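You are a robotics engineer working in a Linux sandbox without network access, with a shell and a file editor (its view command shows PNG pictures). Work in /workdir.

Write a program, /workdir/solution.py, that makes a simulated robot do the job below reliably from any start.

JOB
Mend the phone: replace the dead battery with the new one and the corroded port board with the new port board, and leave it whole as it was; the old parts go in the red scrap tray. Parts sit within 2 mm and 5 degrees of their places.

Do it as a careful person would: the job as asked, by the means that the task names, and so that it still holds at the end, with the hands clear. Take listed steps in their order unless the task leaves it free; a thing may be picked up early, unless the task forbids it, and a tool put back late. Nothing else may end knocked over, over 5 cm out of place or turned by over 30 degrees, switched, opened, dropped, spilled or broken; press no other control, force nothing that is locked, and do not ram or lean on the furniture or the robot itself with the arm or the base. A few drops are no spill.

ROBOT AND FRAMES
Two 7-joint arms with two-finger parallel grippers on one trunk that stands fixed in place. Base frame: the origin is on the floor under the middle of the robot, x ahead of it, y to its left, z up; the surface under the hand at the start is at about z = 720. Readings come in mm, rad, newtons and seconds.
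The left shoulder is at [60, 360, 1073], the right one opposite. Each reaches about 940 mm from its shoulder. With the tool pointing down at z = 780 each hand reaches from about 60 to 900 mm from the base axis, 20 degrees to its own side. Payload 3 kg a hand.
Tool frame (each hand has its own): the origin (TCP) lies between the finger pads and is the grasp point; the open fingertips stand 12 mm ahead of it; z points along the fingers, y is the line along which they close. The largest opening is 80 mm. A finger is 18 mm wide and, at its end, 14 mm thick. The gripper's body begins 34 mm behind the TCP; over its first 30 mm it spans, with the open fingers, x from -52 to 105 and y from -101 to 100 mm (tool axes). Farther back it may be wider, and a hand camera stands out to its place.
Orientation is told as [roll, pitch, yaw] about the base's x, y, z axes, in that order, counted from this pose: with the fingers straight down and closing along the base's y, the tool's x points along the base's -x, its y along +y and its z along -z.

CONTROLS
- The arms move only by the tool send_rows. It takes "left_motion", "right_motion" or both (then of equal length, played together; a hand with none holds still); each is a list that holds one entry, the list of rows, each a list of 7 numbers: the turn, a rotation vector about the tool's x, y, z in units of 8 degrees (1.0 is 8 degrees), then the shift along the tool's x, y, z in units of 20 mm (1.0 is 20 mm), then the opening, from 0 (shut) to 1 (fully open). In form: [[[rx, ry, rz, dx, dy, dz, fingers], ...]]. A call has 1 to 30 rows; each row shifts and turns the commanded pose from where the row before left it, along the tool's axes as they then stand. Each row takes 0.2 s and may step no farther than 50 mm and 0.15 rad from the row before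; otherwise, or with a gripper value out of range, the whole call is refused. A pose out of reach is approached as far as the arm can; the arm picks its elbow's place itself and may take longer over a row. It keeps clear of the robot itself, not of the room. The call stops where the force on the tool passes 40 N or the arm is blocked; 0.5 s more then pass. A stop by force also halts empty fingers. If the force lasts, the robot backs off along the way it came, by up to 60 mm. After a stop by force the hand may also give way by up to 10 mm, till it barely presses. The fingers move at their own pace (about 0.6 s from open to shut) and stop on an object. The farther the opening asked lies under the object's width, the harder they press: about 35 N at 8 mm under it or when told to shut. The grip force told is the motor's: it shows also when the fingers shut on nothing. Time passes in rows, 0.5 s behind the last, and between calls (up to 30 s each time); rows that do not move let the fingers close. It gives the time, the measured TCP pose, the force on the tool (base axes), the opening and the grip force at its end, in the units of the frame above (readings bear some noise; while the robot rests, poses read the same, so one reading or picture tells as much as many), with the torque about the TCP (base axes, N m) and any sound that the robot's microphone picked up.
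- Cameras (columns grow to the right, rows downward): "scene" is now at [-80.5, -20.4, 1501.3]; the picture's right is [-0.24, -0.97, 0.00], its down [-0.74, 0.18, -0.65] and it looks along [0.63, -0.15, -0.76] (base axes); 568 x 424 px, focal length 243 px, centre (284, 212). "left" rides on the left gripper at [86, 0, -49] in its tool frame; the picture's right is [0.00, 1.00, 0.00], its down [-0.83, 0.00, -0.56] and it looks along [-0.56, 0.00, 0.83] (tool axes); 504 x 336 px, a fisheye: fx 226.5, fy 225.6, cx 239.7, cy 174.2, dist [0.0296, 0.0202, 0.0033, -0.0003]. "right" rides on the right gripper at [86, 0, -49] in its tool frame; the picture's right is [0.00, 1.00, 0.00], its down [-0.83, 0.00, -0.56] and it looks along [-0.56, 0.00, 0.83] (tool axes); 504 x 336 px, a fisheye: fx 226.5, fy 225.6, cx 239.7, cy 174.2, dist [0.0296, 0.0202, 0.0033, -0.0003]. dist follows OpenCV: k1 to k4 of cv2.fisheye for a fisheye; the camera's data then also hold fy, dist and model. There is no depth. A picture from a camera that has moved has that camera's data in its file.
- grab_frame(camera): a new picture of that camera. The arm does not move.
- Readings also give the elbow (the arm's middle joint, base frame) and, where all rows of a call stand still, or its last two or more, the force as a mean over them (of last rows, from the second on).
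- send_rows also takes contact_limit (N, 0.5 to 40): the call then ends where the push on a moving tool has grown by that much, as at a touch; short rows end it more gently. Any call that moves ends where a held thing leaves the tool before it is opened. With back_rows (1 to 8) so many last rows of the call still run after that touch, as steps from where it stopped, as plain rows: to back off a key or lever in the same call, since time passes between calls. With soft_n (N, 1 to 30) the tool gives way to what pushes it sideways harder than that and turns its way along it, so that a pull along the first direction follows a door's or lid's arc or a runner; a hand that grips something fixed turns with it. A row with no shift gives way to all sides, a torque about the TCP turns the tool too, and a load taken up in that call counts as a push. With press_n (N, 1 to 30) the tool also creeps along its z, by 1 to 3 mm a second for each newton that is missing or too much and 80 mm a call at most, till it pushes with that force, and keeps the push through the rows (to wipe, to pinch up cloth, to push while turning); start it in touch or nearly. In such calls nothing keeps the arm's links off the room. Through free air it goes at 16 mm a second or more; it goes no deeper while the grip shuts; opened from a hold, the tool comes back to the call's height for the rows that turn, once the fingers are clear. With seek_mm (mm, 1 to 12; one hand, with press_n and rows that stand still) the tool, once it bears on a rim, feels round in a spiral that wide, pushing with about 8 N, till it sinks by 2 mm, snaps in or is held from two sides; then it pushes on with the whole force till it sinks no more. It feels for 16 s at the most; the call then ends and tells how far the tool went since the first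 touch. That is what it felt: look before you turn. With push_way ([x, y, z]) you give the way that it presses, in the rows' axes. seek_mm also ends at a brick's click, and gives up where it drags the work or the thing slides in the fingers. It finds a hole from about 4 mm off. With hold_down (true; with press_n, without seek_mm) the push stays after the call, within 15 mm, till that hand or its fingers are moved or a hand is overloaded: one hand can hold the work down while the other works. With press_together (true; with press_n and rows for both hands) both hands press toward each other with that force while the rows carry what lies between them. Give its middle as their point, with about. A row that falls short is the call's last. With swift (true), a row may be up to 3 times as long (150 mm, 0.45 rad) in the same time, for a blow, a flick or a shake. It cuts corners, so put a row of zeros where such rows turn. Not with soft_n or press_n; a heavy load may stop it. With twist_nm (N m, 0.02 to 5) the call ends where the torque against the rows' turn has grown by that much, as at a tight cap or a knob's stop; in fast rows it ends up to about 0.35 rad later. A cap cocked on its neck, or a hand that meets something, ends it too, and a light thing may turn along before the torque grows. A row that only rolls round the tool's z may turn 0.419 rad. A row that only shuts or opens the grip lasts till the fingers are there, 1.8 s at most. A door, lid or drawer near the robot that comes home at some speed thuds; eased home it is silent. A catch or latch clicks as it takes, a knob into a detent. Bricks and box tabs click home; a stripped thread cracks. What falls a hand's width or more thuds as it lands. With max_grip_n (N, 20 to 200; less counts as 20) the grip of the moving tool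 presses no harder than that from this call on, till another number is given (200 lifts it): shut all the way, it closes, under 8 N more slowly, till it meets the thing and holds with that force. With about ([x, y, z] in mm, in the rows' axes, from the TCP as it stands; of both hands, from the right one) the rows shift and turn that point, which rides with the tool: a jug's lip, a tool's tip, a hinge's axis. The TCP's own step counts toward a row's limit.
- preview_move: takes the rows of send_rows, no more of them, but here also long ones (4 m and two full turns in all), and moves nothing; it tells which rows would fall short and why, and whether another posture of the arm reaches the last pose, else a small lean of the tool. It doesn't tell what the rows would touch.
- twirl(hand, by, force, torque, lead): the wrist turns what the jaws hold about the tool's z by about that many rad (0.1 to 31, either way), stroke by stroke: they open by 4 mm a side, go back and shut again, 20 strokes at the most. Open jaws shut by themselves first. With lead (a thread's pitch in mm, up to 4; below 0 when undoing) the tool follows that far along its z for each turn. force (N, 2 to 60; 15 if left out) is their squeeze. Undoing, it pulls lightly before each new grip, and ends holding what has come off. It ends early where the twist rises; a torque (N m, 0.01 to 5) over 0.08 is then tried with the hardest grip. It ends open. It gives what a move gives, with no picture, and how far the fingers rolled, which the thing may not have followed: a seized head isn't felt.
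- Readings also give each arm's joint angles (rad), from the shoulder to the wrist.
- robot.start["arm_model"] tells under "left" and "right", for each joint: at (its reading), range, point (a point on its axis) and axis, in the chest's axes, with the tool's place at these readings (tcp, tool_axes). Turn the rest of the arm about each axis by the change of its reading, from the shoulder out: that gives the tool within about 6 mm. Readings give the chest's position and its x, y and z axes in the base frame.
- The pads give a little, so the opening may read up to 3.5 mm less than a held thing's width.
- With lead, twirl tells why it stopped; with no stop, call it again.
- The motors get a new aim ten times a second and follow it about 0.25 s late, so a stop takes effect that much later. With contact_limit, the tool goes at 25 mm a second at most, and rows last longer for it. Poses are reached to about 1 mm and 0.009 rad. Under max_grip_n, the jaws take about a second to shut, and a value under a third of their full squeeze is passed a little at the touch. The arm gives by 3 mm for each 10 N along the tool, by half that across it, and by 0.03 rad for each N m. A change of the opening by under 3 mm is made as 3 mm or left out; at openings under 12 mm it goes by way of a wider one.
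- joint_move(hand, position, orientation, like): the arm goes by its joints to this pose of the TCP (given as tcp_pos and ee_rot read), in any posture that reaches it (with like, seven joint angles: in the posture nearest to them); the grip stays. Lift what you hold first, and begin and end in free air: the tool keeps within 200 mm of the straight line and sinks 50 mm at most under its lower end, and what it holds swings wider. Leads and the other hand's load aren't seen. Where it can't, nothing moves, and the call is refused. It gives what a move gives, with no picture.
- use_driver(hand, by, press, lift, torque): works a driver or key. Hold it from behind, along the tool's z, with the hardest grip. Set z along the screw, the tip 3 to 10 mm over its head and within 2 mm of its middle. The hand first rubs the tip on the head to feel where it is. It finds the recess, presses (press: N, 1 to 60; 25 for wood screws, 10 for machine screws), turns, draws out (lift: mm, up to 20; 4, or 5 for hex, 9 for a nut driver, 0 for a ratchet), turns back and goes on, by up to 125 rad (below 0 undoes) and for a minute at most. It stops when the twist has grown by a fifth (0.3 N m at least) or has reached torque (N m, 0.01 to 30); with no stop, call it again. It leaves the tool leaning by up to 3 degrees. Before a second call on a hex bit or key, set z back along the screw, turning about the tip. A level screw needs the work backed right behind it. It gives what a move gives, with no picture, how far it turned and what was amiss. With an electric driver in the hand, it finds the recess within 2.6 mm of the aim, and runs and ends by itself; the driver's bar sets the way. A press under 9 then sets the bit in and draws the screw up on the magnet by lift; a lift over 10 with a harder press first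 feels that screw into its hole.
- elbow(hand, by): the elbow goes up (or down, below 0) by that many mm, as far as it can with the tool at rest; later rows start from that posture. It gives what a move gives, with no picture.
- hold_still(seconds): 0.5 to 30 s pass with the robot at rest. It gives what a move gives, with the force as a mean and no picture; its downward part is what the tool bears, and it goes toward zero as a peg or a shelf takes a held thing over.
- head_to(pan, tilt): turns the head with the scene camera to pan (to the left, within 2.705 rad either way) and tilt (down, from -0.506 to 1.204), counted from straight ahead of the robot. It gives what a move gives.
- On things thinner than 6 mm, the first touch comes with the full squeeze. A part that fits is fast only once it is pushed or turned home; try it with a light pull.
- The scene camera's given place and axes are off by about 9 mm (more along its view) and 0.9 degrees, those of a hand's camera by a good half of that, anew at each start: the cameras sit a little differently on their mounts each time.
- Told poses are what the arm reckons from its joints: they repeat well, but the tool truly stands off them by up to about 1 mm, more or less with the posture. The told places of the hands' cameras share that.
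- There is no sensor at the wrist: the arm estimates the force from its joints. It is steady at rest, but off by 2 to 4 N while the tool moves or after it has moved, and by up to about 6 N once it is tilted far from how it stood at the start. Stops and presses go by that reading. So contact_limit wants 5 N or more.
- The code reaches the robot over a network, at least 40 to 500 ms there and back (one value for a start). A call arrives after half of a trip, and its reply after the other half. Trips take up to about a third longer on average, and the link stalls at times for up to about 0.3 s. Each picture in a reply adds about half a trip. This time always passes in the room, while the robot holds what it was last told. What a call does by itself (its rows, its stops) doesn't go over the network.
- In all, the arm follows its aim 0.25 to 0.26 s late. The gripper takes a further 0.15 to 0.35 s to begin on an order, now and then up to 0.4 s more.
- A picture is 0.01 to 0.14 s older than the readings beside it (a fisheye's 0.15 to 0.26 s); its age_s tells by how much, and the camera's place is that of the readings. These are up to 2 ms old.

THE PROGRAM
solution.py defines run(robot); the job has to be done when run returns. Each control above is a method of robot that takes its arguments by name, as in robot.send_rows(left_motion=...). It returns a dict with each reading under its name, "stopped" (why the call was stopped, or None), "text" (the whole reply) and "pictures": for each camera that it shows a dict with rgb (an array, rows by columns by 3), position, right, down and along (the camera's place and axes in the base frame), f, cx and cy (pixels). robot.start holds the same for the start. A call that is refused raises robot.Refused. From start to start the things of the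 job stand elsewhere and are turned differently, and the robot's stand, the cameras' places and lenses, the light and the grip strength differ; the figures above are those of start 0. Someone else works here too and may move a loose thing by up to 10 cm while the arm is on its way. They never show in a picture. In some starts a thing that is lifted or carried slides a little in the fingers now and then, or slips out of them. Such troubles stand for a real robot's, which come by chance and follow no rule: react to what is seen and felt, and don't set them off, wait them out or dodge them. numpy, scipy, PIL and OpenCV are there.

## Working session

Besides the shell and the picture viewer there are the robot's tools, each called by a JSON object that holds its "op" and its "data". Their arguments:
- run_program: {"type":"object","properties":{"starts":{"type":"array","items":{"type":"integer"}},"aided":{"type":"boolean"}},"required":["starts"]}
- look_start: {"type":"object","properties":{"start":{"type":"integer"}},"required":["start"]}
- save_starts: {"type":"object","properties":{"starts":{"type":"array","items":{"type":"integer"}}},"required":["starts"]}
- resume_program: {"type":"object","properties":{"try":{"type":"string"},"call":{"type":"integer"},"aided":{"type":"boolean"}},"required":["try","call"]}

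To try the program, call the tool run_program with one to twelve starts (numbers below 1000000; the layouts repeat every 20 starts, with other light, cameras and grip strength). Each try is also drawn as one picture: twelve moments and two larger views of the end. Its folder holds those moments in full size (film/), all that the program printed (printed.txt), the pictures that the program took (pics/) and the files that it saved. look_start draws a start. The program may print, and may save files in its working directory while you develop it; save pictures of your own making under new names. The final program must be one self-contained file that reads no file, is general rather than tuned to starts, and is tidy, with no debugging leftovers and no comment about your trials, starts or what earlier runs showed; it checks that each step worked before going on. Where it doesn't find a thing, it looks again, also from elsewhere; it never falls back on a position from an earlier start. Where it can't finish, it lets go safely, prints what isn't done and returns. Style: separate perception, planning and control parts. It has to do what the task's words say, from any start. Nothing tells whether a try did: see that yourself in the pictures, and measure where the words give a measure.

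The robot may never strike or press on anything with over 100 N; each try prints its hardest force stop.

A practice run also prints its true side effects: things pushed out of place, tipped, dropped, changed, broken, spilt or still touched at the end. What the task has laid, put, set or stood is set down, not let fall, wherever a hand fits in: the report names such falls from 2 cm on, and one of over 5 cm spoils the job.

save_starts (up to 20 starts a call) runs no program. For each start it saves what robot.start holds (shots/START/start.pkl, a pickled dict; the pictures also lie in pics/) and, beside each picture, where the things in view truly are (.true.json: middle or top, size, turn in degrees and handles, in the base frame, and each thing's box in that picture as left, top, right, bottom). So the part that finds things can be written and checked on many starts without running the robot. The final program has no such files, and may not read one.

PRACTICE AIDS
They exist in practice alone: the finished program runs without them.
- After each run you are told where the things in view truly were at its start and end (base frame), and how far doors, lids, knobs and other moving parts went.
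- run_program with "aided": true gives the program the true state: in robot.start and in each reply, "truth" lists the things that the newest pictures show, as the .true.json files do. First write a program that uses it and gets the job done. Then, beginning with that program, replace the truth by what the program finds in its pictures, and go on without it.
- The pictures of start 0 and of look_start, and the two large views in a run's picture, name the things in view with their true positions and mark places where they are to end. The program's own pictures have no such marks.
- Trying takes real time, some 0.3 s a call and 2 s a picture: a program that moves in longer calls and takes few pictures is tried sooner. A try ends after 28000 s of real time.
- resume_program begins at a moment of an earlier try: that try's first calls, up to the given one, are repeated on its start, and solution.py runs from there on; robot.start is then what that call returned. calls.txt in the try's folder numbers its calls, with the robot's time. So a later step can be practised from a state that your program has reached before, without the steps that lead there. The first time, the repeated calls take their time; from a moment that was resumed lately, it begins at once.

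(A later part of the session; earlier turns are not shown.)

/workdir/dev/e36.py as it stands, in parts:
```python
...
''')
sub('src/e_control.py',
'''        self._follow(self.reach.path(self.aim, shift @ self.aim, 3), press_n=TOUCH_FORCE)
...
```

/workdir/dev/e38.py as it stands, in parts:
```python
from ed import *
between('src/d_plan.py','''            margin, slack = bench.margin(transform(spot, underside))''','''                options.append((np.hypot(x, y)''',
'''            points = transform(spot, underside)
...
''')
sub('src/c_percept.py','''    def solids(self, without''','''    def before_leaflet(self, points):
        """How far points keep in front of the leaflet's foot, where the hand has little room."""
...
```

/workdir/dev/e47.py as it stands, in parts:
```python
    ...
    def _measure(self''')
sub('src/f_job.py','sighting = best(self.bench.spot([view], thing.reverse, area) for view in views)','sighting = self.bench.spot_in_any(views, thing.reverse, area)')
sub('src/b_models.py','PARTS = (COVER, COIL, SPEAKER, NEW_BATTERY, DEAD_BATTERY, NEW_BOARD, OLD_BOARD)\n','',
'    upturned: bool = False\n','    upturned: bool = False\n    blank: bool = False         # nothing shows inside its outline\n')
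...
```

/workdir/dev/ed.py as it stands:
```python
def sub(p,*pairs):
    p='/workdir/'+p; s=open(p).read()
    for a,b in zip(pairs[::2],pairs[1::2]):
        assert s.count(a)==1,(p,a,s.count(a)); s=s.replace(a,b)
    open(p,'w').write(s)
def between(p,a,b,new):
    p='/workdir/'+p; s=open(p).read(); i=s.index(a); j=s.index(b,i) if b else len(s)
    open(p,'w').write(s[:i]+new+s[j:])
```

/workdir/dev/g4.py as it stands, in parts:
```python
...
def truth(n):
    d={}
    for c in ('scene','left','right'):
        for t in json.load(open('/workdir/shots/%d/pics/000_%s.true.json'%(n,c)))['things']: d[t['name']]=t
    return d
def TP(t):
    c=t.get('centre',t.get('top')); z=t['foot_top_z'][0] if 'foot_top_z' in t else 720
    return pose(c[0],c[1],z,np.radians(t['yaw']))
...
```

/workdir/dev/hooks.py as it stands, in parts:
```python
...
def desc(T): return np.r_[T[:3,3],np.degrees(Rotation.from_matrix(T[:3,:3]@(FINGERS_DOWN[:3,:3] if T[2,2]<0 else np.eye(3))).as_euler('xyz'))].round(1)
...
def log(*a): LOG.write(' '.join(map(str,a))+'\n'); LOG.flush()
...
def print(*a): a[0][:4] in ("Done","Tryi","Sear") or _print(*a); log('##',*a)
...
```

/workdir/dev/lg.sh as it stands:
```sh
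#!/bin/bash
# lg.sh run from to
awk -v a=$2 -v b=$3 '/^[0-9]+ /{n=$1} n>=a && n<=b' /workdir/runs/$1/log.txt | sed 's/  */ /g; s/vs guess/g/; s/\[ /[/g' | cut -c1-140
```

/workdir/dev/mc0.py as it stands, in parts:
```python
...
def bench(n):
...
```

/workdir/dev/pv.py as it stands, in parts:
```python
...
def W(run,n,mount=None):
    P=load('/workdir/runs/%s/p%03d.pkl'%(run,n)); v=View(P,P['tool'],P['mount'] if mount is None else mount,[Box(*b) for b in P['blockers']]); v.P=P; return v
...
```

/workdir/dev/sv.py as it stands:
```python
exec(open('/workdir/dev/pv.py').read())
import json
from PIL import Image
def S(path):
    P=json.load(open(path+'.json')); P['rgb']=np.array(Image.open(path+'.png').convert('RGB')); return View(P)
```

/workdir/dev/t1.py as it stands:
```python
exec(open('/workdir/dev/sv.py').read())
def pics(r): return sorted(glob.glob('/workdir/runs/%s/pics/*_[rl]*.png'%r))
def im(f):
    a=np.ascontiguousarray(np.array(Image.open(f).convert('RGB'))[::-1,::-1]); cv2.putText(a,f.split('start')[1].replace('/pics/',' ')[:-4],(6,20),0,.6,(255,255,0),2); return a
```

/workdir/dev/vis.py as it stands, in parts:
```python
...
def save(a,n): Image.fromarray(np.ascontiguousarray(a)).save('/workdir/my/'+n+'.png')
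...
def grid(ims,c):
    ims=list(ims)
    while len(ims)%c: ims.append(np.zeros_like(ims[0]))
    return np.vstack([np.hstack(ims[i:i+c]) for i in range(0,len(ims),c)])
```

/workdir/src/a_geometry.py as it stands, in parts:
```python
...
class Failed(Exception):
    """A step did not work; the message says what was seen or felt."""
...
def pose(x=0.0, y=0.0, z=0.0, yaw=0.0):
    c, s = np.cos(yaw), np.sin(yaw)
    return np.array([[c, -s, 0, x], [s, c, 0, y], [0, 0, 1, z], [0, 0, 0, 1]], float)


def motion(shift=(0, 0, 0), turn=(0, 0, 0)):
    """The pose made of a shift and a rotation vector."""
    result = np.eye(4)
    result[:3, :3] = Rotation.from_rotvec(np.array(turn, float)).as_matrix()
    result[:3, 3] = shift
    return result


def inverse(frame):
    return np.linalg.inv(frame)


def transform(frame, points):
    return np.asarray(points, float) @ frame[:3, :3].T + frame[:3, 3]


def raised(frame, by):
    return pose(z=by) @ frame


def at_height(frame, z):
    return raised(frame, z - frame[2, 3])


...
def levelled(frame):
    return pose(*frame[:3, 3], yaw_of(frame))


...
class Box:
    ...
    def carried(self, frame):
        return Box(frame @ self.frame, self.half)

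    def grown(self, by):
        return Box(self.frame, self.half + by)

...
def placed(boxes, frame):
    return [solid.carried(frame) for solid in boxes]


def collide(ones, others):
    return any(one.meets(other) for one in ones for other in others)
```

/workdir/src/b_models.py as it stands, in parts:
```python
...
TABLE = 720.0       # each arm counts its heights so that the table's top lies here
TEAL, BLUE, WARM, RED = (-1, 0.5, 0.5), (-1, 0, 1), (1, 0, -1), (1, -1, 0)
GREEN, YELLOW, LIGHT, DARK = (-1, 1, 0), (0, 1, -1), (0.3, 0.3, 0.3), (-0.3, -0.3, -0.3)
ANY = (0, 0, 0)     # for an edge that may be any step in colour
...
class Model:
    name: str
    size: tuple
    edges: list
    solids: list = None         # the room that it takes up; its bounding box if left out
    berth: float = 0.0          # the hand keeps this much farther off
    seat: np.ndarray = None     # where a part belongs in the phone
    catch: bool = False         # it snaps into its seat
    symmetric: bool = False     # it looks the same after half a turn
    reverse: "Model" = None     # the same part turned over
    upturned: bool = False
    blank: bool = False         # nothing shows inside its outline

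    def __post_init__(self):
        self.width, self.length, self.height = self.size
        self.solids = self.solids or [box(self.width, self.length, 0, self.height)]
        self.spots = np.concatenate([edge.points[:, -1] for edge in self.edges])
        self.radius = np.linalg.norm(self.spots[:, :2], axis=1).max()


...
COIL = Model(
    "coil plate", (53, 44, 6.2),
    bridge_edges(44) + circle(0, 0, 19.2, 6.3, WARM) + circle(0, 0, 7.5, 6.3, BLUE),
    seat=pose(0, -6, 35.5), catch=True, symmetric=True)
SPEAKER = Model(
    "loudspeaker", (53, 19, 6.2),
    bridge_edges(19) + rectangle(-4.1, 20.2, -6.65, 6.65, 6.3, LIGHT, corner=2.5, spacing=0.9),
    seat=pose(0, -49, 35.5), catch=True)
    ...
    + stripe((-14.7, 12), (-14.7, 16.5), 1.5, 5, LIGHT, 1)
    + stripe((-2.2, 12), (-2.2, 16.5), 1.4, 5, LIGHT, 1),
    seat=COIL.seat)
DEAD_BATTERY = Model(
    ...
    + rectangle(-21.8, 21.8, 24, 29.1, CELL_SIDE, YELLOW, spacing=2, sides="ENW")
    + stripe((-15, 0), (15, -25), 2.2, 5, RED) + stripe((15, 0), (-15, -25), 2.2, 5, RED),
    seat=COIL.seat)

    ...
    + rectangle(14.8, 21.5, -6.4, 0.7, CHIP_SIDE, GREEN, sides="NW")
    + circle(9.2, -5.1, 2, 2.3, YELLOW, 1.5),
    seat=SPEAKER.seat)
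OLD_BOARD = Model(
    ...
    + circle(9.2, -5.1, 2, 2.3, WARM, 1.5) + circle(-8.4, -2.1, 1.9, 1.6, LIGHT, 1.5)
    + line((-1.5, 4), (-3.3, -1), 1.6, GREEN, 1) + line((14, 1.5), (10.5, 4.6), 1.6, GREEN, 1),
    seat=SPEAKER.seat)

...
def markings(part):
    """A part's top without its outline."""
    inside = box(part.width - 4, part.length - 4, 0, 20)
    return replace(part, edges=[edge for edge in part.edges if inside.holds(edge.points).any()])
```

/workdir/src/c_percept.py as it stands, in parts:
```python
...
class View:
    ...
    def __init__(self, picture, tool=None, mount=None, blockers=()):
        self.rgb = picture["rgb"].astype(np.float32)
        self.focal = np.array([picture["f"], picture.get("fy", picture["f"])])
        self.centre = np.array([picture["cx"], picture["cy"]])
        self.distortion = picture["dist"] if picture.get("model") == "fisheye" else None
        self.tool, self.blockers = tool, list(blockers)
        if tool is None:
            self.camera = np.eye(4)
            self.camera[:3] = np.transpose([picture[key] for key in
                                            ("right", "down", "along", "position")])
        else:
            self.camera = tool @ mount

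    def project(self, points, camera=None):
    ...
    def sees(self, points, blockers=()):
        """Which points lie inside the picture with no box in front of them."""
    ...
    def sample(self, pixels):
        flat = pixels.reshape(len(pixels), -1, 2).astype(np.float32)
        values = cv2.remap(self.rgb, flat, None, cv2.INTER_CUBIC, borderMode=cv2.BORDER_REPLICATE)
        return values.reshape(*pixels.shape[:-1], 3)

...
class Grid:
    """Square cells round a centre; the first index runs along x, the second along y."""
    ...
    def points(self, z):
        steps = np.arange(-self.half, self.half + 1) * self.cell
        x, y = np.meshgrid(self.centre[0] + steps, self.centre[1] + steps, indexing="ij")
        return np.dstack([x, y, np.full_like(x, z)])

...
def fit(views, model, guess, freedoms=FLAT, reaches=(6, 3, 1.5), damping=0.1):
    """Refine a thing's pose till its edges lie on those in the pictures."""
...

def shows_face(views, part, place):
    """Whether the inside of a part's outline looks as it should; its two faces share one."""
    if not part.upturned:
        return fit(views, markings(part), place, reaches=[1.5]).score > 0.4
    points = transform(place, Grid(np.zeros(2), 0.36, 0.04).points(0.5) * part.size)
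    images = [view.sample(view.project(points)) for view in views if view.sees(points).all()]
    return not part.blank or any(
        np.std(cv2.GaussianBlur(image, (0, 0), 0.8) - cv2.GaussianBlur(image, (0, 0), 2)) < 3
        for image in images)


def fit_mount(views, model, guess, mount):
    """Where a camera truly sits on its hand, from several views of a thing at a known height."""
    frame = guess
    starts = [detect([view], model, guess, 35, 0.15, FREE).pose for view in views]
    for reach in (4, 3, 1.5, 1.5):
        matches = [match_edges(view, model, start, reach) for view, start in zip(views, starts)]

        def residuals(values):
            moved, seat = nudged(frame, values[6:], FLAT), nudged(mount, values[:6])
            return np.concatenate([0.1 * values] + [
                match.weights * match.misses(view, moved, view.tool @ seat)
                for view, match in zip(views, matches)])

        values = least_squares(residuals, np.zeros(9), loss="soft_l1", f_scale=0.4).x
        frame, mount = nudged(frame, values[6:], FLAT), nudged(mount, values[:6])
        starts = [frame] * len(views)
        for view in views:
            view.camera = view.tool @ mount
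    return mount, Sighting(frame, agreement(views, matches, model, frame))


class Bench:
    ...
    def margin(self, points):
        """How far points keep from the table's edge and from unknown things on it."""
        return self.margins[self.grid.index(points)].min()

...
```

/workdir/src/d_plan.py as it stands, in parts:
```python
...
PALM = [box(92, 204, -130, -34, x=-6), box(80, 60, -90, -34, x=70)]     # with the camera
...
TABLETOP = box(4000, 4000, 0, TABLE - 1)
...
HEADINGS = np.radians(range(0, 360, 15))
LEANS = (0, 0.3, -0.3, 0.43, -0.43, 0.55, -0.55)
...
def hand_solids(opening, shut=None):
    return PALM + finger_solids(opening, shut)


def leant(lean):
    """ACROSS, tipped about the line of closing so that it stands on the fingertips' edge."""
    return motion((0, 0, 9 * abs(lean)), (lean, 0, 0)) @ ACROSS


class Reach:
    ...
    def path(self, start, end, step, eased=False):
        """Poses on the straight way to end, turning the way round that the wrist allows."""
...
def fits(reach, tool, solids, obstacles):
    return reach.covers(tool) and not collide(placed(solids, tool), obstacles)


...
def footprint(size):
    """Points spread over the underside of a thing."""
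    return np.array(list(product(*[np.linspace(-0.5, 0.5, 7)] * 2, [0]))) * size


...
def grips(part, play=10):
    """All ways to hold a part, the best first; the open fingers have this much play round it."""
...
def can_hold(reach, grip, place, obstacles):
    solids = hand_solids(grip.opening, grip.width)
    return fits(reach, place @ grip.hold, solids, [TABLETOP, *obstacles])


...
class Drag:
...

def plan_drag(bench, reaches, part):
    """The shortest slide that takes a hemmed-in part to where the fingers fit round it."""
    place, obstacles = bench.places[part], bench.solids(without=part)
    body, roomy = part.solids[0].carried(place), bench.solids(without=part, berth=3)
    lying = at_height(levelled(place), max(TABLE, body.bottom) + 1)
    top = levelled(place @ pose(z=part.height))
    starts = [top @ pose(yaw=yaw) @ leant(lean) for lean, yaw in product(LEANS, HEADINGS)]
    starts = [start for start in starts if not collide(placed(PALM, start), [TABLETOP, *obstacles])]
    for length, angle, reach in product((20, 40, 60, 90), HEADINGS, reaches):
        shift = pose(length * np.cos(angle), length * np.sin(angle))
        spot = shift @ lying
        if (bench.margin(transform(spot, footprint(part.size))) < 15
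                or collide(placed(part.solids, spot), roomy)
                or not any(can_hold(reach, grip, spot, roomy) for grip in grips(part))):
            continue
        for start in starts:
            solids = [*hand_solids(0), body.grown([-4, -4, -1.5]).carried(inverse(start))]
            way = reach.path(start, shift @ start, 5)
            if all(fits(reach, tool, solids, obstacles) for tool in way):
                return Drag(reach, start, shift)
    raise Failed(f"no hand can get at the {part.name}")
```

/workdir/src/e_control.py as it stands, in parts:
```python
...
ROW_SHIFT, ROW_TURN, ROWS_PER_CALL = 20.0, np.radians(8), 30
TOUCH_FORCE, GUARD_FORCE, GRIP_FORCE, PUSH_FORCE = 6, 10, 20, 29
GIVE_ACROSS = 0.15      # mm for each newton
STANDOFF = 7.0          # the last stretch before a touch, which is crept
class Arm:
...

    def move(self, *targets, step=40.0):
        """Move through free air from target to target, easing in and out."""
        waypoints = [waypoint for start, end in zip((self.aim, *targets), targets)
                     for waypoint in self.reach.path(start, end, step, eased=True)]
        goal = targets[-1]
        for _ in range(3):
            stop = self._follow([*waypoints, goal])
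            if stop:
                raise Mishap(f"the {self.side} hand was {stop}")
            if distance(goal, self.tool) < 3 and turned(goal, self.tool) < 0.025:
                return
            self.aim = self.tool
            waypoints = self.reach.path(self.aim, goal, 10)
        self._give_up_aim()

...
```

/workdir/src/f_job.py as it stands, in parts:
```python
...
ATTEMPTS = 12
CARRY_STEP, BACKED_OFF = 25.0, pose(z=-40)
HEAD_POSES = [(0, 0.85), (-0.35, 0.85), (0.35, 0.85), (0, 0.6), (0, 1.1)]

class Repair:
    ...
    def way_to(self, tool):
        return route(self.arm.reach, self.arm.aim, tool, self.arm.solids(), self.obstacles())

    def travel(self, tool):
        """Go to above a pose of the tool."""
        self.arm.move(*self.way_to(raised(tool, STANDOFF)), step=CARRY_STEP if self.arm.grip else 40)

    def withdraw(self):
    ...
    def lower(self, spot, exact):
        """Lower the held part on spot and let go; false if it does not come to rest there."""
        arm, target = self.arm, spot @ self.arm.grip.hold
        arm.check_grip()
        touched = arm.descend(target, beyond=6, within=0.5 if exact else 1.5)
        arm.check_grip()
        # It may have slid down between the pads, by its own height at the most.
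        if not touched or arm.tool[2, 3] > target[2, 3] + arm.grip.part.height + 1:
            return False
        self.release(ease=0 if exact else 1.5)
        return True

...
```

```bash
cd /workdir/dev; cat > t9.py <<'E'
from g4 import *
from PIL import Image
for n in range(20):
    d=truth(n); PH=at_height(TP(d['back cover']),720)
    print(n,[(k,desc(inverse(PH)@TP(t))[[0,1]].round().tolist(),t.get('size')) for k,t in d.items() if k not in('new parts mat','new battery','new port board','red scrap tray','leaflet','back cover','clamped phone') and 'yaw' in t])
import re
ims=[]
for run,name in (('035_start443','corroded port board'),('035_start443','new port board'),('035_start450','corroded port board')):
  k=0
  for l in open('/workdir/runs/%s/log.txt'%run):
    m=re.match(r'\s*SPOT (\d+) ([a-z ]+) ([\d.]+) \[([^\]]*)\]',l)
    if m and m[2]==name and float(m[3])>.8 and k<2:
        k+=1; x=np.array(m[4].split(),float); T=motion(x[:3],Rotation.from_euler('xyz',x[3:],degrees=True).as_rotvec()); v=W(run,int(m[1]))
        c=v.project(T[:3,3]); ims.append(cv2.resize(cv2.getRectSubPix(v.rgb.astype(np.uint8),(130,80),tuple(c)),None,fx=4,fy=4,interpolation=cv2.INTER_CUBIC)[::-1,::-1])
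save(grid(ims,3),'a')
E
python3 t9.py | cut -c1-250
```

```text
0 []
1 []
2 []
3 [('camera bezel', [-400.0, -86.0], [32.0, 32.0, 3.0])]
4 []
5 []
6 []
7 [('camera bezel', [-491.0, -23.0], [32.0, 32.0, 3.0]), ('camera module', [-399.0, -20.0], [14.0, 14.0, 8.0]), ('dual sim holder', [-492.0, 38.0], [36.0, 15.0, 2.0]), ('ribbed drying mat', [-445.0, 40.0], [190.0, 320.0, 10.0]), ('charge port board',
8 []
9 []
10 []
11 []
12 []
13 []
14 []
15 [('camera bezel', [-400.0, -85.0], [32.0, 32.0, 3.0]), ('camera module', [-399.0, -20.0], [14.0, 14.0, 8.0])]
16 []
17 []
18 []
19 []
```

View /workdir/my/a.png

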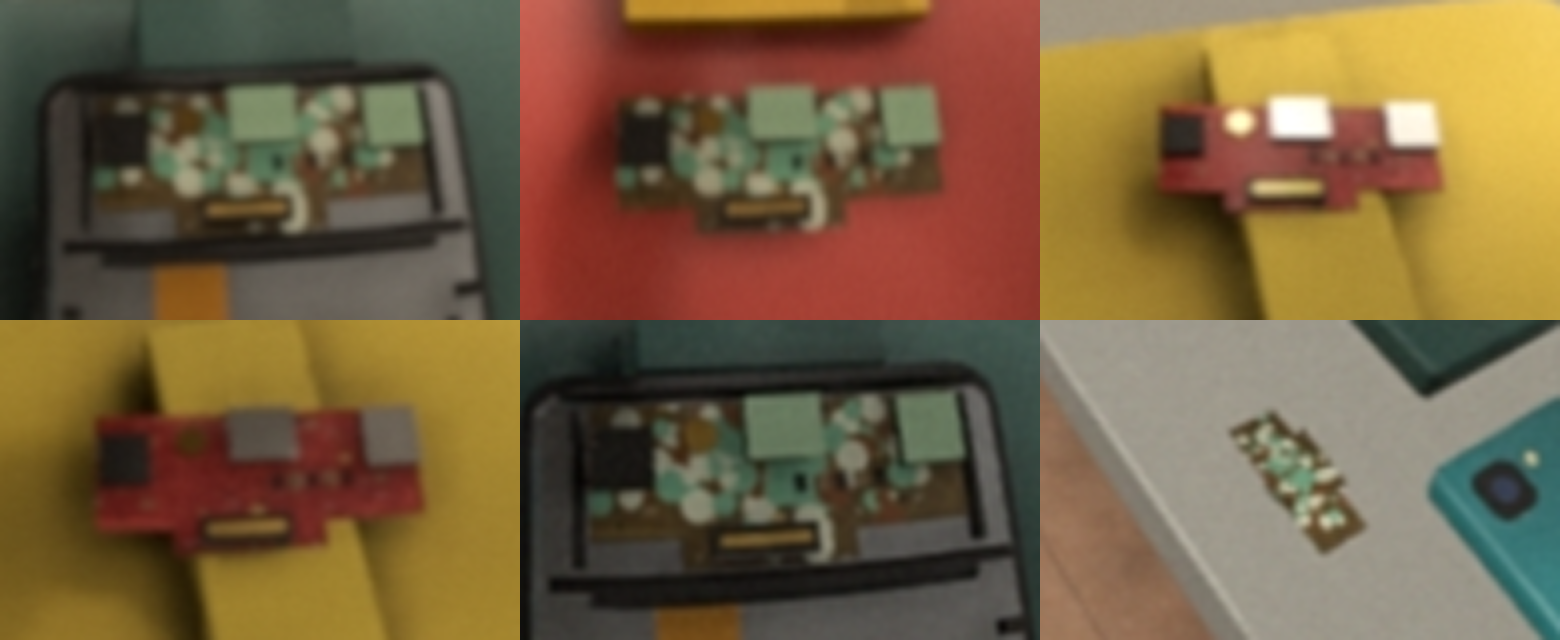

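```bash
cd /workdir/dev; cat > tw2.py <<'E'
exec(open('/workdir/dev/t1.py').read())
import re,os,collections
res=collections.defaultdict(list)
for f in sorted(glob.glob('/workdir/runs/03[2-5]_*/log.txt')+glob.glob('/workdir/runs/02[4-9]_*/log.txt')):
    run=f.split('/')[-2]; ps=sorted(int(x[-7:-4]) for x in glob.glob('/workdir/runs/%s/p[0-9]*.pkl'%run))
    for l in open(f):
        m=re.match(r'\s*SPOT (\d+) ([a-z ]+) ([\d.]+) \[([^\]]*)\]',l)
        if not m or MODELS[m[2]].seat is None or float(m[3])<.6: continue
        n=int(m[1]); v=W(run,[k for k in ps if k<=n][-1]); x=np.array(m[4].split(),float); p=MODELS[m[2]]
        t=v.P['truth'].get(p.name)
        if t is None or np.hypot(*(t[:2]-x[:2]))>4: continue
        T=motion(x[:3],Rotation.from_euler('xyz',x[3:],degrees=True).as_rotvec())
        pts=transform(T,Grid(np.zeros(2),0.36,0.04).points(0.5)*p.size)
        if not v.sees(pts).all(): continue
        c=np.median(v.sample(v.project(pts)),axis=(0,1)).clip(1); res[p.name,t[4]>90].append([c[0]/c[1],c[2]/c[0]])
for k,v in sorted(res.items()): print(k,len(v),'R/G',np.percentile(v,[0,5,50,95,100],axis=0)[:,0],'B/R',np.percentile(v,[0,5,50,95,100],axis=0)[:,1])
E
python3 tw2.py
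```

```text
('back cover', np.False_) 213 R/G [0.44 0.47 0.6  0.66 0.69] B/R [1.37 1.45 1.66 2.16 2.38]
('back cover', np.True_) 19 R/G [0.39 0.4  0.42 0.71 0.71] B/R [1.36 1.36 2.26 2.43 2.47]
('coil plate', np.False_) 206 R/G [1.29 1.54 1.69 1.79 1.83] B/R [0.26 0.28 0.33 0.42 0.65]
('coil plate', np.True_) 17 R/G [0.99 1.   1.03 1.07 1.09] B/R [0.81 0.85 0.89 0.96 0.98]
('corroded port board', np.False_) 124 R/G [0.85 0.88 0.95 1.02 1.4 ] B/R [0.57 0.71 0.79 0.92 0.98]
('corroded port board', np.True_) 11 R/G [0.8  0.81 0.92 0.95 0.96] B/R [0.81 0.81 0.84 0.94 0.95]
('dead battery', np.False_) 103 R/G [0.95 1.   1.09 1.17 1.23] B/R [0.72 0.77 0.85 0.97 1.05]
('dead battery', np.True_) 25 R/G [1.01 1.01 1.05 1.06 1.06] B/R [0.83 0.84 0.88 0.93 0.94]
('loudspeaker', np.False_) 192 R/G [0.92 0.97 1.05 1.11 1.12] B/R [0.77 0.8  0.87 1.03 1.12]
('loudspeaker', np.True_) 18 R/G [0.95 0.95 1.03 1.06 1.06] B/R [0.86 0.87 0.9  1.1  1.1 ]
('new battery', np.False_) 94 R/G [0.61 0.64 0.73 0.81 0.83] B/R [1.68 1.79 2.08 2.69 2.89]
('new battery', np.True_) 8 R/G [0.63 0.63 0.69 0.77 0.77] B/R [1.98 2.02 2.33 2.7  2.72]
('new port board', np.False_) 115 R/G [1.47 1.57 2.35 2.84 2.98] B/R [0.27 0.29 0.36 0.59 0.65]
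('new port board', np.True_) 8 R/G [2.41 2.44 2.71 3.03 3.04] B/R [0.28 0.28 0.32 0.36 0.36]
```

```bash
cd /workdir/dev; cat > e39.py <<'E'
from ed import *
sub('src/b_models.py',
'''    reverse: "Model" = None ''','''    tint: tuple = ANY           # a mix of red, green and blue that is positive on most of it
    reverse: "Model" = None ''',
'''(-2.2, 16.5), 1.4, 5, LIGHT, 1),
    seat=COIL.seat)''','''(-2.2, 16.5), 1.4, 5, LIGHT, 1),
    seat=COIL.seat, tint=(-1.3, 0, 1))''',
'''2.2, 5, RED),
    seat=COIL.seat)''','''2.2, 5, RED),
    seat=COIL.seat, tint=(1.3, 0, -1))''',
'''YELLOW, 1.5),
    seat=SPEAKER.seat)''','''YELLOW, 1.5),
    seat=SPEAKER.seat, tint=(1, -1.2, 0))''',
'''1.6, GREEN, 1),
    seat=SPEAKER.seat)''','''1.6, GREEN, 1),
    seat=SPEAKER.seat, tint=(-1, 1.3, 0))''')
between('src/c_percept.py','def shows_face','def fit_mount','''def mottling(image):
    return np.std(cv2.GaussianBlur(image, (0, 0), 0.8) - cv2.GaussianBlur(image, (0, 0), 2))


def shows_face(views, part, place):
    """Whether the inside of a part's outline looks as it should.

    The outline itself is the same for a part's two faces, and for an old part and a new one.
    """
    points = transform(place, Grid(np.zeros(2), 0.36, 0.04).points(0.5) * part.size)
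    patches = [(view.sample(view.project(points)), view.sees(points)) for view in views]
    if not any(seen.any() and np.median(image[seen] @ part.tint) >= 0 for image, seen in patches):
        return False
    if part.blank:
        return any(seen.all() and mottling(image) < 3 for image, seen in patches)
    return part.upturned or fit(views, markings(part), place, reaches=[1.5]).score > 0.4


''')
E
python3 e39.py; sed -i 's/^        c=np.median(v.sample.*/        c=v.sample(v.project(pts)).clip(1); res[p.name,t[4]>90].append([np.median(c[...,0]\/c[...,1]),np.median(c[...,2]\/c[...,0])]); shows_face([v],p.reverse if t[4]>90 else p,T) or print(run,n,p.name,m[3],x,t,res[p.name,t[4]>90][-1],fit([v],markings(p),T,reaches=[1.5]).score)/' tw2.py; python3 tw2.py | sed 's/  */ /g; s/np.float32//g' | cut -c1-200
```

```text
('back cover', np.False_) 213 R/G [0.44 0.47 0.61 0.69 0.7 ] B/R [1.34 1.42 1.67 2.14 2.38]
('back cover', np.True_) 19 R/G [0.41 0.41 0.43 0.7 0.7 ] B/R [1.37 1.37 2.25 2.36 2.37]
('coil plate', np.False_) 206 R/G [1.19 1.45 1.61 1.72 1.77] B/R [0.29 0.31 0.37 0.47 0.75]
('coil plate', np.True_) 17 R/G [1. 1. 1.04 1.06 1.08] B/R [0.82 0.85 0.89 0.96 0.98]
('corroded port board', np.False_) 124 R/G [0.91 0.94 0.99 1.04 1.09] B/R [0.67 0.74 0.8 0.93 0.98]
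('corroded port board', np.True_) 11 R/G [0.99 0.99 1. 1.03 1.03] B/R [0.78 0.78 0.8 0.81 0.82]
('dead battery', np.False_) 103 R/G [0.93 0.97 1.03 1.09 1.13] B/R [0.77 0.82 0.89 1.02 1.08]
('dead battery', np.True_) 25 R/G [1.01 1.01 1.04 1.06 1.06] B/R [0.83 0.84 0.88 0.93 0.94]
('loudspeaker', np.False_) 192 R/G [0.92 0.98 1.04 1.09 1.12] B/R [0.79 0.82 0.89 1.03 1.12]
('loudspeaker', np.True_) 18 R/G [0.95 0.95 1.03 1.06 1.06] B/R [0.86 0.86 0.9 1.1 1.1 ]
('new battery', np.False_) 94 R/G [0.6 0.65 0.73 0.8 0.82] B/R [1.73 1.8 2.09 2.61 2.88]
('new battery', np.True_) 8 R/G [0.63 0.64 0.69 0.77 0.77] B/R [1.99 2.02 2.34 2.69 2.71]
('new port board', np.False_) 115 R/G [1.49 1.57 2.32 2.73 2.91] B/R [0.27 0.29 0.37 0.58 0.65]
('new port board', np.True_) 8 R/G [2.43 2.47 2.73 3.05 3.05] B/R [0.28 0.28 0.32 0.35 0.36]
```

```bash
cd /workdir; grep -n -B7 -A3 "truth red scrap" runs/035_start450/log.txt | sed 's/  */ /g' | cut -c1-150 | head -50; grep PLAN runs/035_start450/log.txt | sed 's/  */ /g' | cut -c1-150; dev/lg.sh 035_start450 324 343
```

```text
311- truth corroded port board [ 854. -290. 739. 180. 171.]
312-222 t507 r n2 [ 851.4 -289.6 748.8] [ 8.7 0.7 -89.8] o43.0 g19 F[-0.1 0.3 2.6] 
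313-223 t512 r n22 [ 852.6 -289.8 740. ] [ 8.7 0.7 -89.8] o43.0 g18 F[-0.6 -1.1 3.4] CL touch
314- truth corroded port board [ 855. -291. 729. 180. 171.]
315-224 t513 r n3 [ 851.5 -289.8 740.6] [ 8.6 0.7 -89.8] o52.2 g0 F[-0.7 -0.7 2.1] 
316- truth dead battery [ 826. -249. 726. 90. 0.]
317- truth corroded port board [ 850. -291. 726. 180. 180.]
318: truth red scrap tray [ 847. -243. 734. -180. 0.]
319-225 t520 r n30 [ 841.2 -279.2 839. ] [ 0.2 0. 41.7] o52.2 g0 F[-1.8 1.1 1.8] 
320-226 t521 r n5 [ 840.4 -279.4 816.4] [ 0.3 0. 45.2] o52.2 g0 F[-0.7 1. 2.3] 
321-227 t522 r n1 [ 840.7 -279.3 815.9] [ 0.3 0. 45.2] o52.2 g0 F[-1. 0.5 1.8] 
 PLAN back cover Aside [0. 0. 1.8 0. 0. 0. ] 0.0 10 [515.5 -45.3 720. 0. 0. -90.2] 0.7s
 PLAN coil plate Aside [0. 0. 1.8 0. 0. 0. ] 0.0 10 [ 779.1 -130. 720. 0. 0. 179.9] 0.8s
 PLAN loudspeaker Aside [0. 0. 1.8 0. 0. 0. ] 0.0 10 [ 658.8 -238.1 720. 0. 0. 179.9] 0.6s
 PLAN dead battery Scrap [0. 0. 0.9 0. 0. 0. ] 5 3 [ 830. -249.9 724. 0. 0. 90. ] 0.2s
 PLAN corroded port board Handover [0. 0. 0.9 0. 0. 0. ] 5 3 [ 640.2 0.9 1052.9 90. -45. 0. ] 0.0s
 PLAN corroded port board Scrap [0. 0. 0.9 0. 0. 0. ] 0.0 10 [ 862. -209.8 735.5 -3.2 16.9 179.6] 1.2s
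 PLAN new port board Seat [0. 0. 0.9 0. 0. 0. ] 0.0 10 [658.7 -69.2 755.5 0. 0. 179.9] 0.0s
 PLAN new battery Seat [0. 0. 0.9 0. 0. 0. ] 0.0 10 [ 658.7 -112.2 755.5 0. 0. 180. ] 0.0s
 PLAN loudspeaker Aside [ 0. -8.4 7.3 17.2 0. 0. ] 2.8 10 [ 575.4 -129.8 720. 0. 0. -89.8] 1.8s
 PLAN loudspeaker Seat [0. 0. 1.8 0. 0. 0. ] 0.0 10 [ 659.2 -68.5 755.5 0. 0. -179.8] 0.0s
 PLAN coil plate Seat [0. 0. 1.8 0. 0. 0. ] 0.0 10 [ 658.8 -112.3 755.5 0. 0. 180. ] 0.0s
 PLAN back cover Seat [0. 0. 1.8 0. 0. 0. ] 0.0 10 [ 659. -117.6 755. 0. 0. 179.9] 0.0s
324 pic right
 SPOT 324 loudspeaker 1.00 [659.5 -273.1 720. 0. 0. -179.1] g [0.1 0.5 0. -0.3] 0.2s
 DRAG loudspeaker [659.5 -273.1 738.2 0. 0. -74.1] [20. 0.] 0.2s
325 t688 r n30 [657.4 -271.1 777. ] [0. 0.1 -68. ] o0.0 g19 F[-0.3 0.8 2.1] 
326 t690 r n5 [658.9 -273.4 777.1] [-0.1 0.1 -74.2] o0.0 g19 F[-1.6 1.5 2.4] 
327 t693 r n11 [659. -273.6 744.9] [-0.1 0.1 -74.2] o0.0 g19 F[-0.5 0.2 1.4] CL 
328 t694 r n2 [659. -273.6 744.9] [-0.1 0.1 -74.2] o0.0 g19 F[-0.4 0.2 1.7] 
329 t698 r n21 [659.1 -273.3 736.9] [-0.1 0.1 -74.2] o0.0 g19 F[0.5 0.3 4.1] CL touch
330 t700 r n7 [679. -273.5 736.7] [-0.1 0.1 -74.2] o0.0 g18 F[-1.1 2.1 2.8] 
 truth loudspeaker [669. -273. 723. -179. 0.]
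331 t706 r n30 [704.5 -214.5 781.3] [-0.1 0.2 81.7] o0.0 g19 F[-0.2 1.8 3.1] 
332 t708 r n7 [706.2 -211.1 781.5] [-0.1 -0.1 90.8] o0.0 g19 F[-0.4 1.3 1.5] 
333 t709 r n1 [706.2 -211.2 781.5] [-0.1 -0.1 90.8] o0.0 g18 F[-0.4 1.3 1.6] 
334 pic right
335 t711 r n6 [649.7 -211.5 782.1] [-0.1 -0.1 90.8] o0.0 g19 F[-0.2 0.8 1.2] 
336 t712 r n1 [649.7 -211.5 782. ] [-0.1 -0.1 90.8] o0.0 g18 F[-0.2 0.9 1.3] 
337 pic right
 SPOT 337 loudspeaker 1.00 [668. -273.1 720. 0. 0. -179.1] g [11.4 -0.2 0. -0. ] 1.4s
338 t716 r n5 [694.3 -210.8 781.2] [0. -0.1 90.8] o0.0 g19 F[1. 3.1 1.4] 
339 t716 r n1 [694.3 -210.8 781.4] [-0.1 -0.1 90.8] o0.0 g19 F[1. 3.1 1.5] 
340 pic right
341 t718 r n6 [638.5 -211.7 781.8] [-0.1 -0.1 90.8] o0.0 g19 F[-0.4 1.4 1. ] 
342 t719 r n1 [638.5 -211.7 781.7] [-0.1 -0.1 90.8] o0.0 g19 F[-0.4 1.4 1. ] 
343 pic right
 SPOT 343 loudspeaker 1.00 [668. -273.1 720. 0. 0. -179.3] g [0.1 0. 0. -0.1] 0.2s
 DRAG loudspeaker [668. -273.1 738.2 0. 0. -74.3] [20. 0.] 0.2s
```

```bash
cd /workdir/dev; cat > e40.py <<'E'
from ed import *
sub('src/b_models.py','tint=(1, -1.2, 0)','tint=(1, -1.25, 0)','tint=(-1, 1.3, 0)','tint=(-1, 1.25, 0)')
sub('src/f_job.py','ease=0 if exact else 1.5','ease=0 if exact else 2.5',
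'''        self.arm.move(*self.way_to(raised(tool, STANDOFF)), step=CARRY_STEP if self.arm.grip else 40)
''','''        step = CARRY_STEP if self.arm.grip else FREE_STEP
        self.arm.move(*self.way_to(raised(tool, STANDOFF)), step=step)
''',
'CARRY_STEP, BACKED_OFF = 25.0, pose(z=-40)\n','BACKED_OFF = pose(z=-40)\n')
sub('src/e_control.py','step=40.0):','step=FREE_STEP):',
'TOUCH_FORCE, GUARD_FORCE, GRIP','FREE_STEP, CARRY_STEP = 40.0, 25.0      # the longest row of an empty hand, and of a laden one\nTOUCH_FORCE, GUARD_FORCE, GRIP')
between('src/d_plan.py','def plan_drag',None,'''def plan_drag(bench, reaches, part):
    """A short slide that takes a hemmed-in part to where a grip fits, a plain one if possible."""
    place, obstacles = bench.places[part], bench.solids(without=part)
    body, roomy = part.solids[0].carried(place), bench.solids(without=part, berth=3)
    lying = at_height(levelled(place), max(TABLE, body.bottom) + 1)
    top = levelled(place @ pose(z=part.height))
    starts = [top @ pose(yaw=yaw) @ leant(lean) for lean, yaw in product(LEANS, HEADINGS)]
    starts = [start for start in starts if not collide(placed(PALM, start), [TABLETOP, *obstacles])]
    choices = [grip for grip in grips(part) if grip.plain], list(grips(part))
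    for wanted, length, angle, reach in product(choices, (30, 50, 70, 90), HEADINGS, reaches):
        shift = pose(length * np.cos(angle), length * np.sin(angle))
        spot = shift @ lying
        if (bench.margin(transform(spot, footprint(part.size))) < 15
                or collide(placed(part.solids, spot), roomy)
                or not any(can_hold(reach, grip, spot, roomy) for grip in wanted)):
            continue
        for start in starts:
            solids = [*hand_solids(0), body.grown([-4, -4, -1.5]).carried(inverse(start))]
            way = reach.path(start, shift @ start, 5)
            if all(fits(reach, tool, solids, obstacles) for tool in way):
                return Drag(reach, start, shift)
    raise Failed(f"no hand can get at the {part.name}")


''')
E
python3 e40.py; python3 mc1.py 0 36 > o0.txt 2>&1 & python3 mc1.py 1 36 > o1.txt 2>&1; wait; cat o0.txt o1.txt | sort -n | cut -c1-220; cd ..; dev/build.sh dev/hooks.py dev/flip.py
```

```text
0 {'ok': 24, 'regrip': 8, 'drag': 3} [] 26s
1 {'ok': 32, 'regrip': 4} [] 6s
2 {'regrip': 2, 'ok': 33, 'leandrag': 1} [] 15s
3 {'ok': 17, 'drag': 1, 'regrip': 5, 'FAIL': 1} [('louds', 'louds', array([ 78., -23.,  28.]), array([ 17., 217.]), 273)] 32s
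4 {'ok': 27, 'regrip': 9} [] 9s
5 {'ok': 29, 'regrip': 7} [] 7s
6 {'ok': 34, 'regrip': 2} [] 7s
7 {'regrip': 7, 'ok': 29} [] 12s
8 {'ok': 23, 'leandrag': 1, 'regrip': 8, 'FAIL': 1} [('louds', 'louds', array([-117.,  -29.,   19.]), array([-28., 211.]), 183)] 31s
9 {'ok': 31, 'regrip': 5} [] 10s
10 {'ok': 15, 'regrip': 19, 'drag': 2} [] 45s
11 {'ok': 35, 'regrip': 1} [] 2s
12 {'ok': 31, 'regrip': 5} [] 16s
13 {'regrip': 5, 'ok': 19, 'drag': 2} [] 14s
14 {'regrip': 7, 'ok': 24, 'leandrag': 2, 'FAIL': 3} [('coil ', 'coil ', array([-128.,  -48.,   19.]), array([-93., 197.]), 118), ('coil ', 'coil ', array([-119.,  -30.,   17.]), array([-82., 214.]), 132), ('coil ', 'coi
15 {'ok': 20, 'regrip': 3, 'drag': 1} [] 14s
16 {'ok': 31, 'regrip': 5} [] 8s
17 {'ok': 22, 'regrip': 14} [] 39s
18 {'ok': 31, 'regrip': 5} [] 16s
19 {'ok': 28, 'regrip': 8} [] 23s
1818 solution.py
```

{"op": "run_program", "data": {"starts": [448,451,450,441,444,449,452,453,455,456], "aided": true}}

```text
start 448: the program ran to its end; ended at 1050 s after 459 calls; force stops 0; side effects: none; picture: runs/036_start448/film.png
truly, at the start (base frame, mm): new port board middle [429.0, -85.0, 732.0], turned 180.0 degrees; new battery middle [442.0, -169.0, 732.0], turned -165.0 degrees; back cover middle [610.0, -18.0, 759.0], turned -180.0 degrees; red scrap tray top [805.0, -143.0, 724.0], turned -180.0 degrees; leaflet middle [542.0, -364.0, 853.0], turned -173.0 degrees; new parts mat middle [436.0, -134.0, 725.0], turned -171.0 degrees; clamped phone middle [610.0, -27.0, 740.0], turned -180.0 degrees; red scrap tray middle [805.0, -143.0, 734.0], turned -180.0 degrees
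truly, at the end (base frame, mm): back cover middle [610.0, -18.0, 759.0], turned 179.0 degrees; dead battery middle [805.0, -174.0, 726.0], turned -180.0 degrees; corroded port board middle [805.0, -127.0, 726.0], turned 0.0 degrees; red scrap tray top [805.0, -143.0, 724.0], turned -180.0 degrees; leaflet middle [542.0, -364.0, 853.0], turned -173.0 degrees

start 451: the program ran to its end; ended at 1034 s after 500 calls; force stops 0; side effects: none; picture: runs/036_start451/film.png
truly, at the start (base frame, mm): new port board middle [379.0, -51.0, 732.0], turned 160.0 degrees; new battery middle [363.0, -134.0, 732.0], turned 175.0 degrees; back cover middle [560.0, -68.0, 759.0], turned -180.0 degrees; red scrap tray top [755.0, -193.0, 724.0], turned -180.0 degrees; leaflet middle [511.0, -397.0, 853.0], turned -179.0 degrees; clamped phone middle [560.0, -77.0, 740.0], turned -180.0 degrees; new parts mat middle [369.0, -100.0, 725.0], turned 169.0 degrees; red scrap tray middle [755.0, -193.0, 734.0], turned -180.0 degrees
truly, at the end (base frame, mm): back cover middle [560.0, -68.0, 759.0], turned 180.0 degrees; dead battery middle [755.0, -160.0, 726.0], turned -180.0 degrees; corroded port board middle [778.0, -216.0, 726.0], turned -1.0 degrees; red scrap tray top [755.0, -193.0, 724.0], turned -180.0 degrees; leaflet middle [511.0, -397.0, 853.0], turned -179.0 degrees

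start 450: the program ran to its end; ended at 965 s after 494 calls; force stops 0; side effects: none; picture: runs/036_start450/film.png
truly, at the start (base frame, mm): new port board middle [459.0, -149.0, 732.0], turned -175.0 degrees; new battery middle [479.0, -232.0, 732.0], turned -160.0 degrees; back cover middle [660.0, -118.0, 759.0], turned -180.0 degrees; red scrap tray top [855.0, -243.0, 724.0], turned -180.0 degrees; new parts mat middle [471.0, -198.0, 725.0], turned -166.0 degrees; clamped phone middle [660.0, -127.0, 740.0], turned -180.0 degrees; leaflet middle [723.0, -439.0, 853.0], turned 180.0 degrees
truly, at the end (base frame, mm): new port board middle [660.0, -69.0, 757.0], turned 180.0 degrees; new battery middle [660.0, -111.0, 758.0], turned -180.0 degrees; back cover middle [660.0, -118.0, 759.0], turned 180.0 degrees; dead battery middle [826.0, -257.0, 726.0], turned 90.0 degrees; corroded port board middle [860.0, -209.0, 726.0], turned -1.0 degrees; red scrap tray top [850.0, -242.0, 724.0], turned 180.0 degrees; new parts mat middle [471.0, -198.0, 725.0], turned -166.0 degrees

start 441: the program ran to its end; ended at 949 s after 429 calls; force stops 0; side effects: none; picture: runs/036_start441/film.png
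truly, at the start (base frame, mm): new port board middle [382.0, -177.0, 732.0], turned 153.0 degrees; new battery middle [355.0, -257.0, 732.0], turned 168.0 degrees; back cover middle [560.0, -118.0, 759.0], turned -180.0 degrees; red scrap tray top [755.0, -243.0, 724.0], turned -180.0 degrees; leaflet middle [489.0, -457.0, 853.0], turned -180.0 degrees; clamped phone middle [560.0, -127.0, 740.0], turned -180.0 degrees; new parts mat middle [366.0, -224.0, 725.0], turned 162.0 degrees; red scrap tray middle [755.0, -243.0, 734.0], turned -180.0 degrees
truly, at the end (base frame, mm): new port board middle [560.0, -69.0, 757.0], turned 180.0 degrees; new battery middle [560.0, -111.0, 758.0], turned -180.0 degrees; back cover middle [560.0, -118.0, 759.0], turned -180.0 degrees; dead battery middle [755.0, -274.0, 726.0], turned -180.0 degrees; corroded port board middle [754.0, -211.0, 726.0], turned -180.0 degrees; red scrap tray top [755.0, -243.0, 724.0], turned -180.0 degrees; leaflet middle [489.0, -457.0, 853.0], turned -180.0 degrees; new parts mat middle [366.0, -224.0, 725.0], turned 162.0 degrees

start 444: the program ran to its end; ended at 1101 s after 598 calls; force stops 0; side effects: none; picture: runs/036_start444/film.png
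truly, at the start (base frame, mm): new port board middle [408.0, -184.0, 732.0], turned 171.0 degrees; new battery middle [408.0, -269.0, 732.0], turned -174.0 degrees; back cover middle [560.0, -68.0, 759.0], turned -180.0 degrees; red scrap tray top [755.0, -193.0, 724.0], turned -180.0 degrees; leaflet middle [663.0, -445.0, 853.0], turned -179.0 degrees; new parts mat middle [408.0, -234.0, 725.0], turned -180.0 degrees; clamped phone middle [560.0, -77.0, 740.0], turned -180.0 degrees; red scrap tray middle [755.0, -193.0, 734.0], turned -180.0 degrees
truly, at the end (base frame, mm): new port board middle [560.0, -19.0, 757.0], turned 180.0 degrees; new battery middle [560.0, -62.0, 758.0], turned -180.0 degrees; back cover middle [560.0, -68.0, 759.0], turned -180.0 degrees; dead battery middle [754.0, -224.0, 726.0], turned -180.0 degrees; corroded port board middle [755.0, -162.0, 726.0], turned -180.0 degrees; red scrap tray top [755.0, -193.0, 724.0], turned 180.0 degrees; new parts mat middle [408.0, -234.0, 725.0], turned -180.0 degrees; leaflet middle [663.0, -445.0, 853.0], turned -179.0 degrees

start 449: the program ran to its end; ended at 945 s after 491 calls; force stops 0; side effects: none; picture: runs/036_start449/film.png
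truly, at the start (base frame, mm): new port board middle [347.0, -51.0, 732.0], turned 168.0 degrees; new battery middle [342.0, -136.0, 732.0], turned -177.0 degrees; back cover middle [560.0, -18.0, 759.0], turned -180.0 degrees; red scrap tray top [755.0, -143.0, 724.0], turned -180.0 degrees; leaflet middle [531.0, -390.0, 853.0], turned -170.0 degrees; new parts mat middle [344.0, -101.0, 725.0], turned 177.0 degrees; clamped phone middle [560.0, -27.0, 740.0], turned -180.0 degrees; red scrap tray middle [755.0, -143.0, 734.0], turned -180.0 degrees
truly, at the end (base frame, mm): back cover middle [560.0, -18.0, 759.0], turned 180.0 degrees; dead battery middle [755.0, -111.0, 726.0], turned 0.0 degrees; corroded port board middle [755.0, -160.0, 726.0], turned 180.0 degrees; red scrap tray top [755.0, -143.0, 724.0], turned 180.0 degrees; leaflet middle [531.0, -390.0, 853.0], turned -170.0 degrees

start 452: the program ran to its end; ended at 1131 s after 564 calls; force stops 0; side effects: none; picture: runs/036_start452/film.png
truly, at the start (base frame, mm): new port board middle [398.0, -71.0, 732.0], turned 168.0 degrees; new battery middle [394.0, -156.0, 732.0], turned -177.0 degrees; back cover middle [560.0, -18.0, 759.0], turned -180.0 degrees; red scrap tray top [755.0, -143.0, 724.0], turned -180.0 degrees; leaflet middle [491.0, -389.0, 853.0], turned -180.0 degrees; clamped phone middle [560.0, -27.0, 740.0], turned -180.0 degrees; red scrap tray middle [755.0, -143.0, 734.0], turned -180.0 degrees; new parts mat middle [396.0, -121.0, 725.0], turned 177.0 degrees
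truly, at the end (base frame, mm): new battery middle [561.0, -11.0, 758.0], turned 180.0 degrees; loudspeaker middle [562.0, 31.0, 759.0], turned 180.0 degrees; coil plate middle [562.0, -12.0, 759.0], turned 180.0 degrees; back cover middle [562.0, -18.0, 759.0], turned 180.0 degrees; dead battery middle [754.0, -174.0, 726.0], turned -180.0 degrees; corroded port board middle [755.0, -111.0, 726.0], turned -180.0 degrees; red scrap tray top [755.0, -143.0, 724.0], turned -180.0 degrees; leaflet middle [491.0, -389.0, 853.0], turned -180.0 degrees

start 453: the program ran to its end; ended at 1170 s after 536 calls; force stops 0; side effects: none; picture: runs/036_start453/film.png
truly, at the start (base frame, mm): new port board middle [362.0, -43.0, 732.0], turned 170.0 degrees; new battery middle [361.0, -128.0, 732.0], turned -175.0 degrees; back cover middle [560.0, -18.0, 759.0], turned -180.0 degrees; red scrap tray top [755.0, -143.0, 724.0], turned -180.0 degrees; leaflet middle [578.0, -410.0, 853.0], turned 176.0 degrees; red scrap tray middle [755.0, -143.0, 734.0], turned -180.0 degrees; clamped phone middle [560.0, -27.0, 740.0], turned -180.0 degrees
truly, at the end (base frame, mm): back cover middle [560.0, -18.0, 759.0], turned -180.0 degrees; dead battery middle [755.0, -175.0, 726.0], turned 180.0 degrees; corroded port board middle [756.0, -111.0, 726.0], turned 180.0 degrees; red scrap tray top [755.0, -143.0, 724.0], turned -180.0 degrees; leaflet middle [578.0, -410.0, 853.0], turned 176.0 degrees

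start 455: the program ran to its end; ended at 1371 s after 686 calls; force stops 0; side effects: none; picture: runs/036_start455/film.png
truly, at the start (base frame, mm): new port board middle [388.0, -52.0, 732.0], turned 163.0 degrees; new battery middle [375.0, -136.0, 732.0], turned 178.0 degrees; back cover middle [560.0, -18.0, 759.0], turned -180.0 degrees; red scrap tray top [755.0, -143.0, 724.0], turned -180.0 degrees; leaflet middle [581.0, -379.0, 853.0], turned -179.0 degrees; new parts mat middle [380.0, -101.0, 725.0], turned 172.0 degrees; clamped phone middle [560.0, -27.0, 740.0], turned -180.0 degrees; red scrap tray middle [755.0, -143.0, 734.0], turned -180.0 degrees
truly, at the end (base frame, mm): new port board middle [549.0, 31.0, 757.0], turned -175.0 degrees; new battery middle [552.0, -11.0, 758.0], turned -175.0 degrees; back cover middle [553.0, -17.0, 759.0], turned -175.0 degrees; dead battery middle [754.0, -174.0, 726.0], turned 180.0 degrees; corroded port board middle [755.0, -111.0, 726.0], turned -180.0 degrees; red scrap tray top [756.0, -142.0, 724.0], turned 180.0 degrees; leaflet middle [581.0, -379.0, 853.0], turned -179.0 degrees

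start 456: the program ran to its end; ended at 1086 s after 511 calls; force stops 0; side effects: none; picture: runs/036_start456/film.png
truly, at the start (base frame, mm): new port board middle [403.0, -205.0, 732.0], turned 161.0 degrees; new battery middle [388.0, -289.0, 732.0], turned 176.0 degrees; back cover middle [560.0, -118.0, 759.0], turned -180.0 degrees; red scrap tray top [755.0, -243.0, 724.0], turned -180.0 degrees; new parts mat middle [394.0, -254.0, 725.0], turned 170.0 degrees; leaflet middle [658.0, -503.0, 853.0], turned 177.0 degrees; clamped phone middle [560.0, -127.0, 740.0], turned -180.0 degrees
truly, at the end (base frame, mm): new port board middle [560.0, -69.0, 757.0], turned 180.0 degrees; new battery middle [560.0, -111.0, 758.0], turned -180.0 degrees; back cover middle [560.0, -118.0, 759.0], turned 180.0 degrees; dead battery middle [755.0, -274.0, 726.0], turned -180.0 degrees; corroded port board middle [755.0, -211.0, 726.0], turned 180.0 degrees; red scrap tray top [755.0, -243.0, 724.0], turned -180.0 degrees; new parts mat middle [394.0, -254.0, 725.0], turned 170.0 degrees; leaflet middle [658.0, -503.0, 853.0], turned 177.0 degrees
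```

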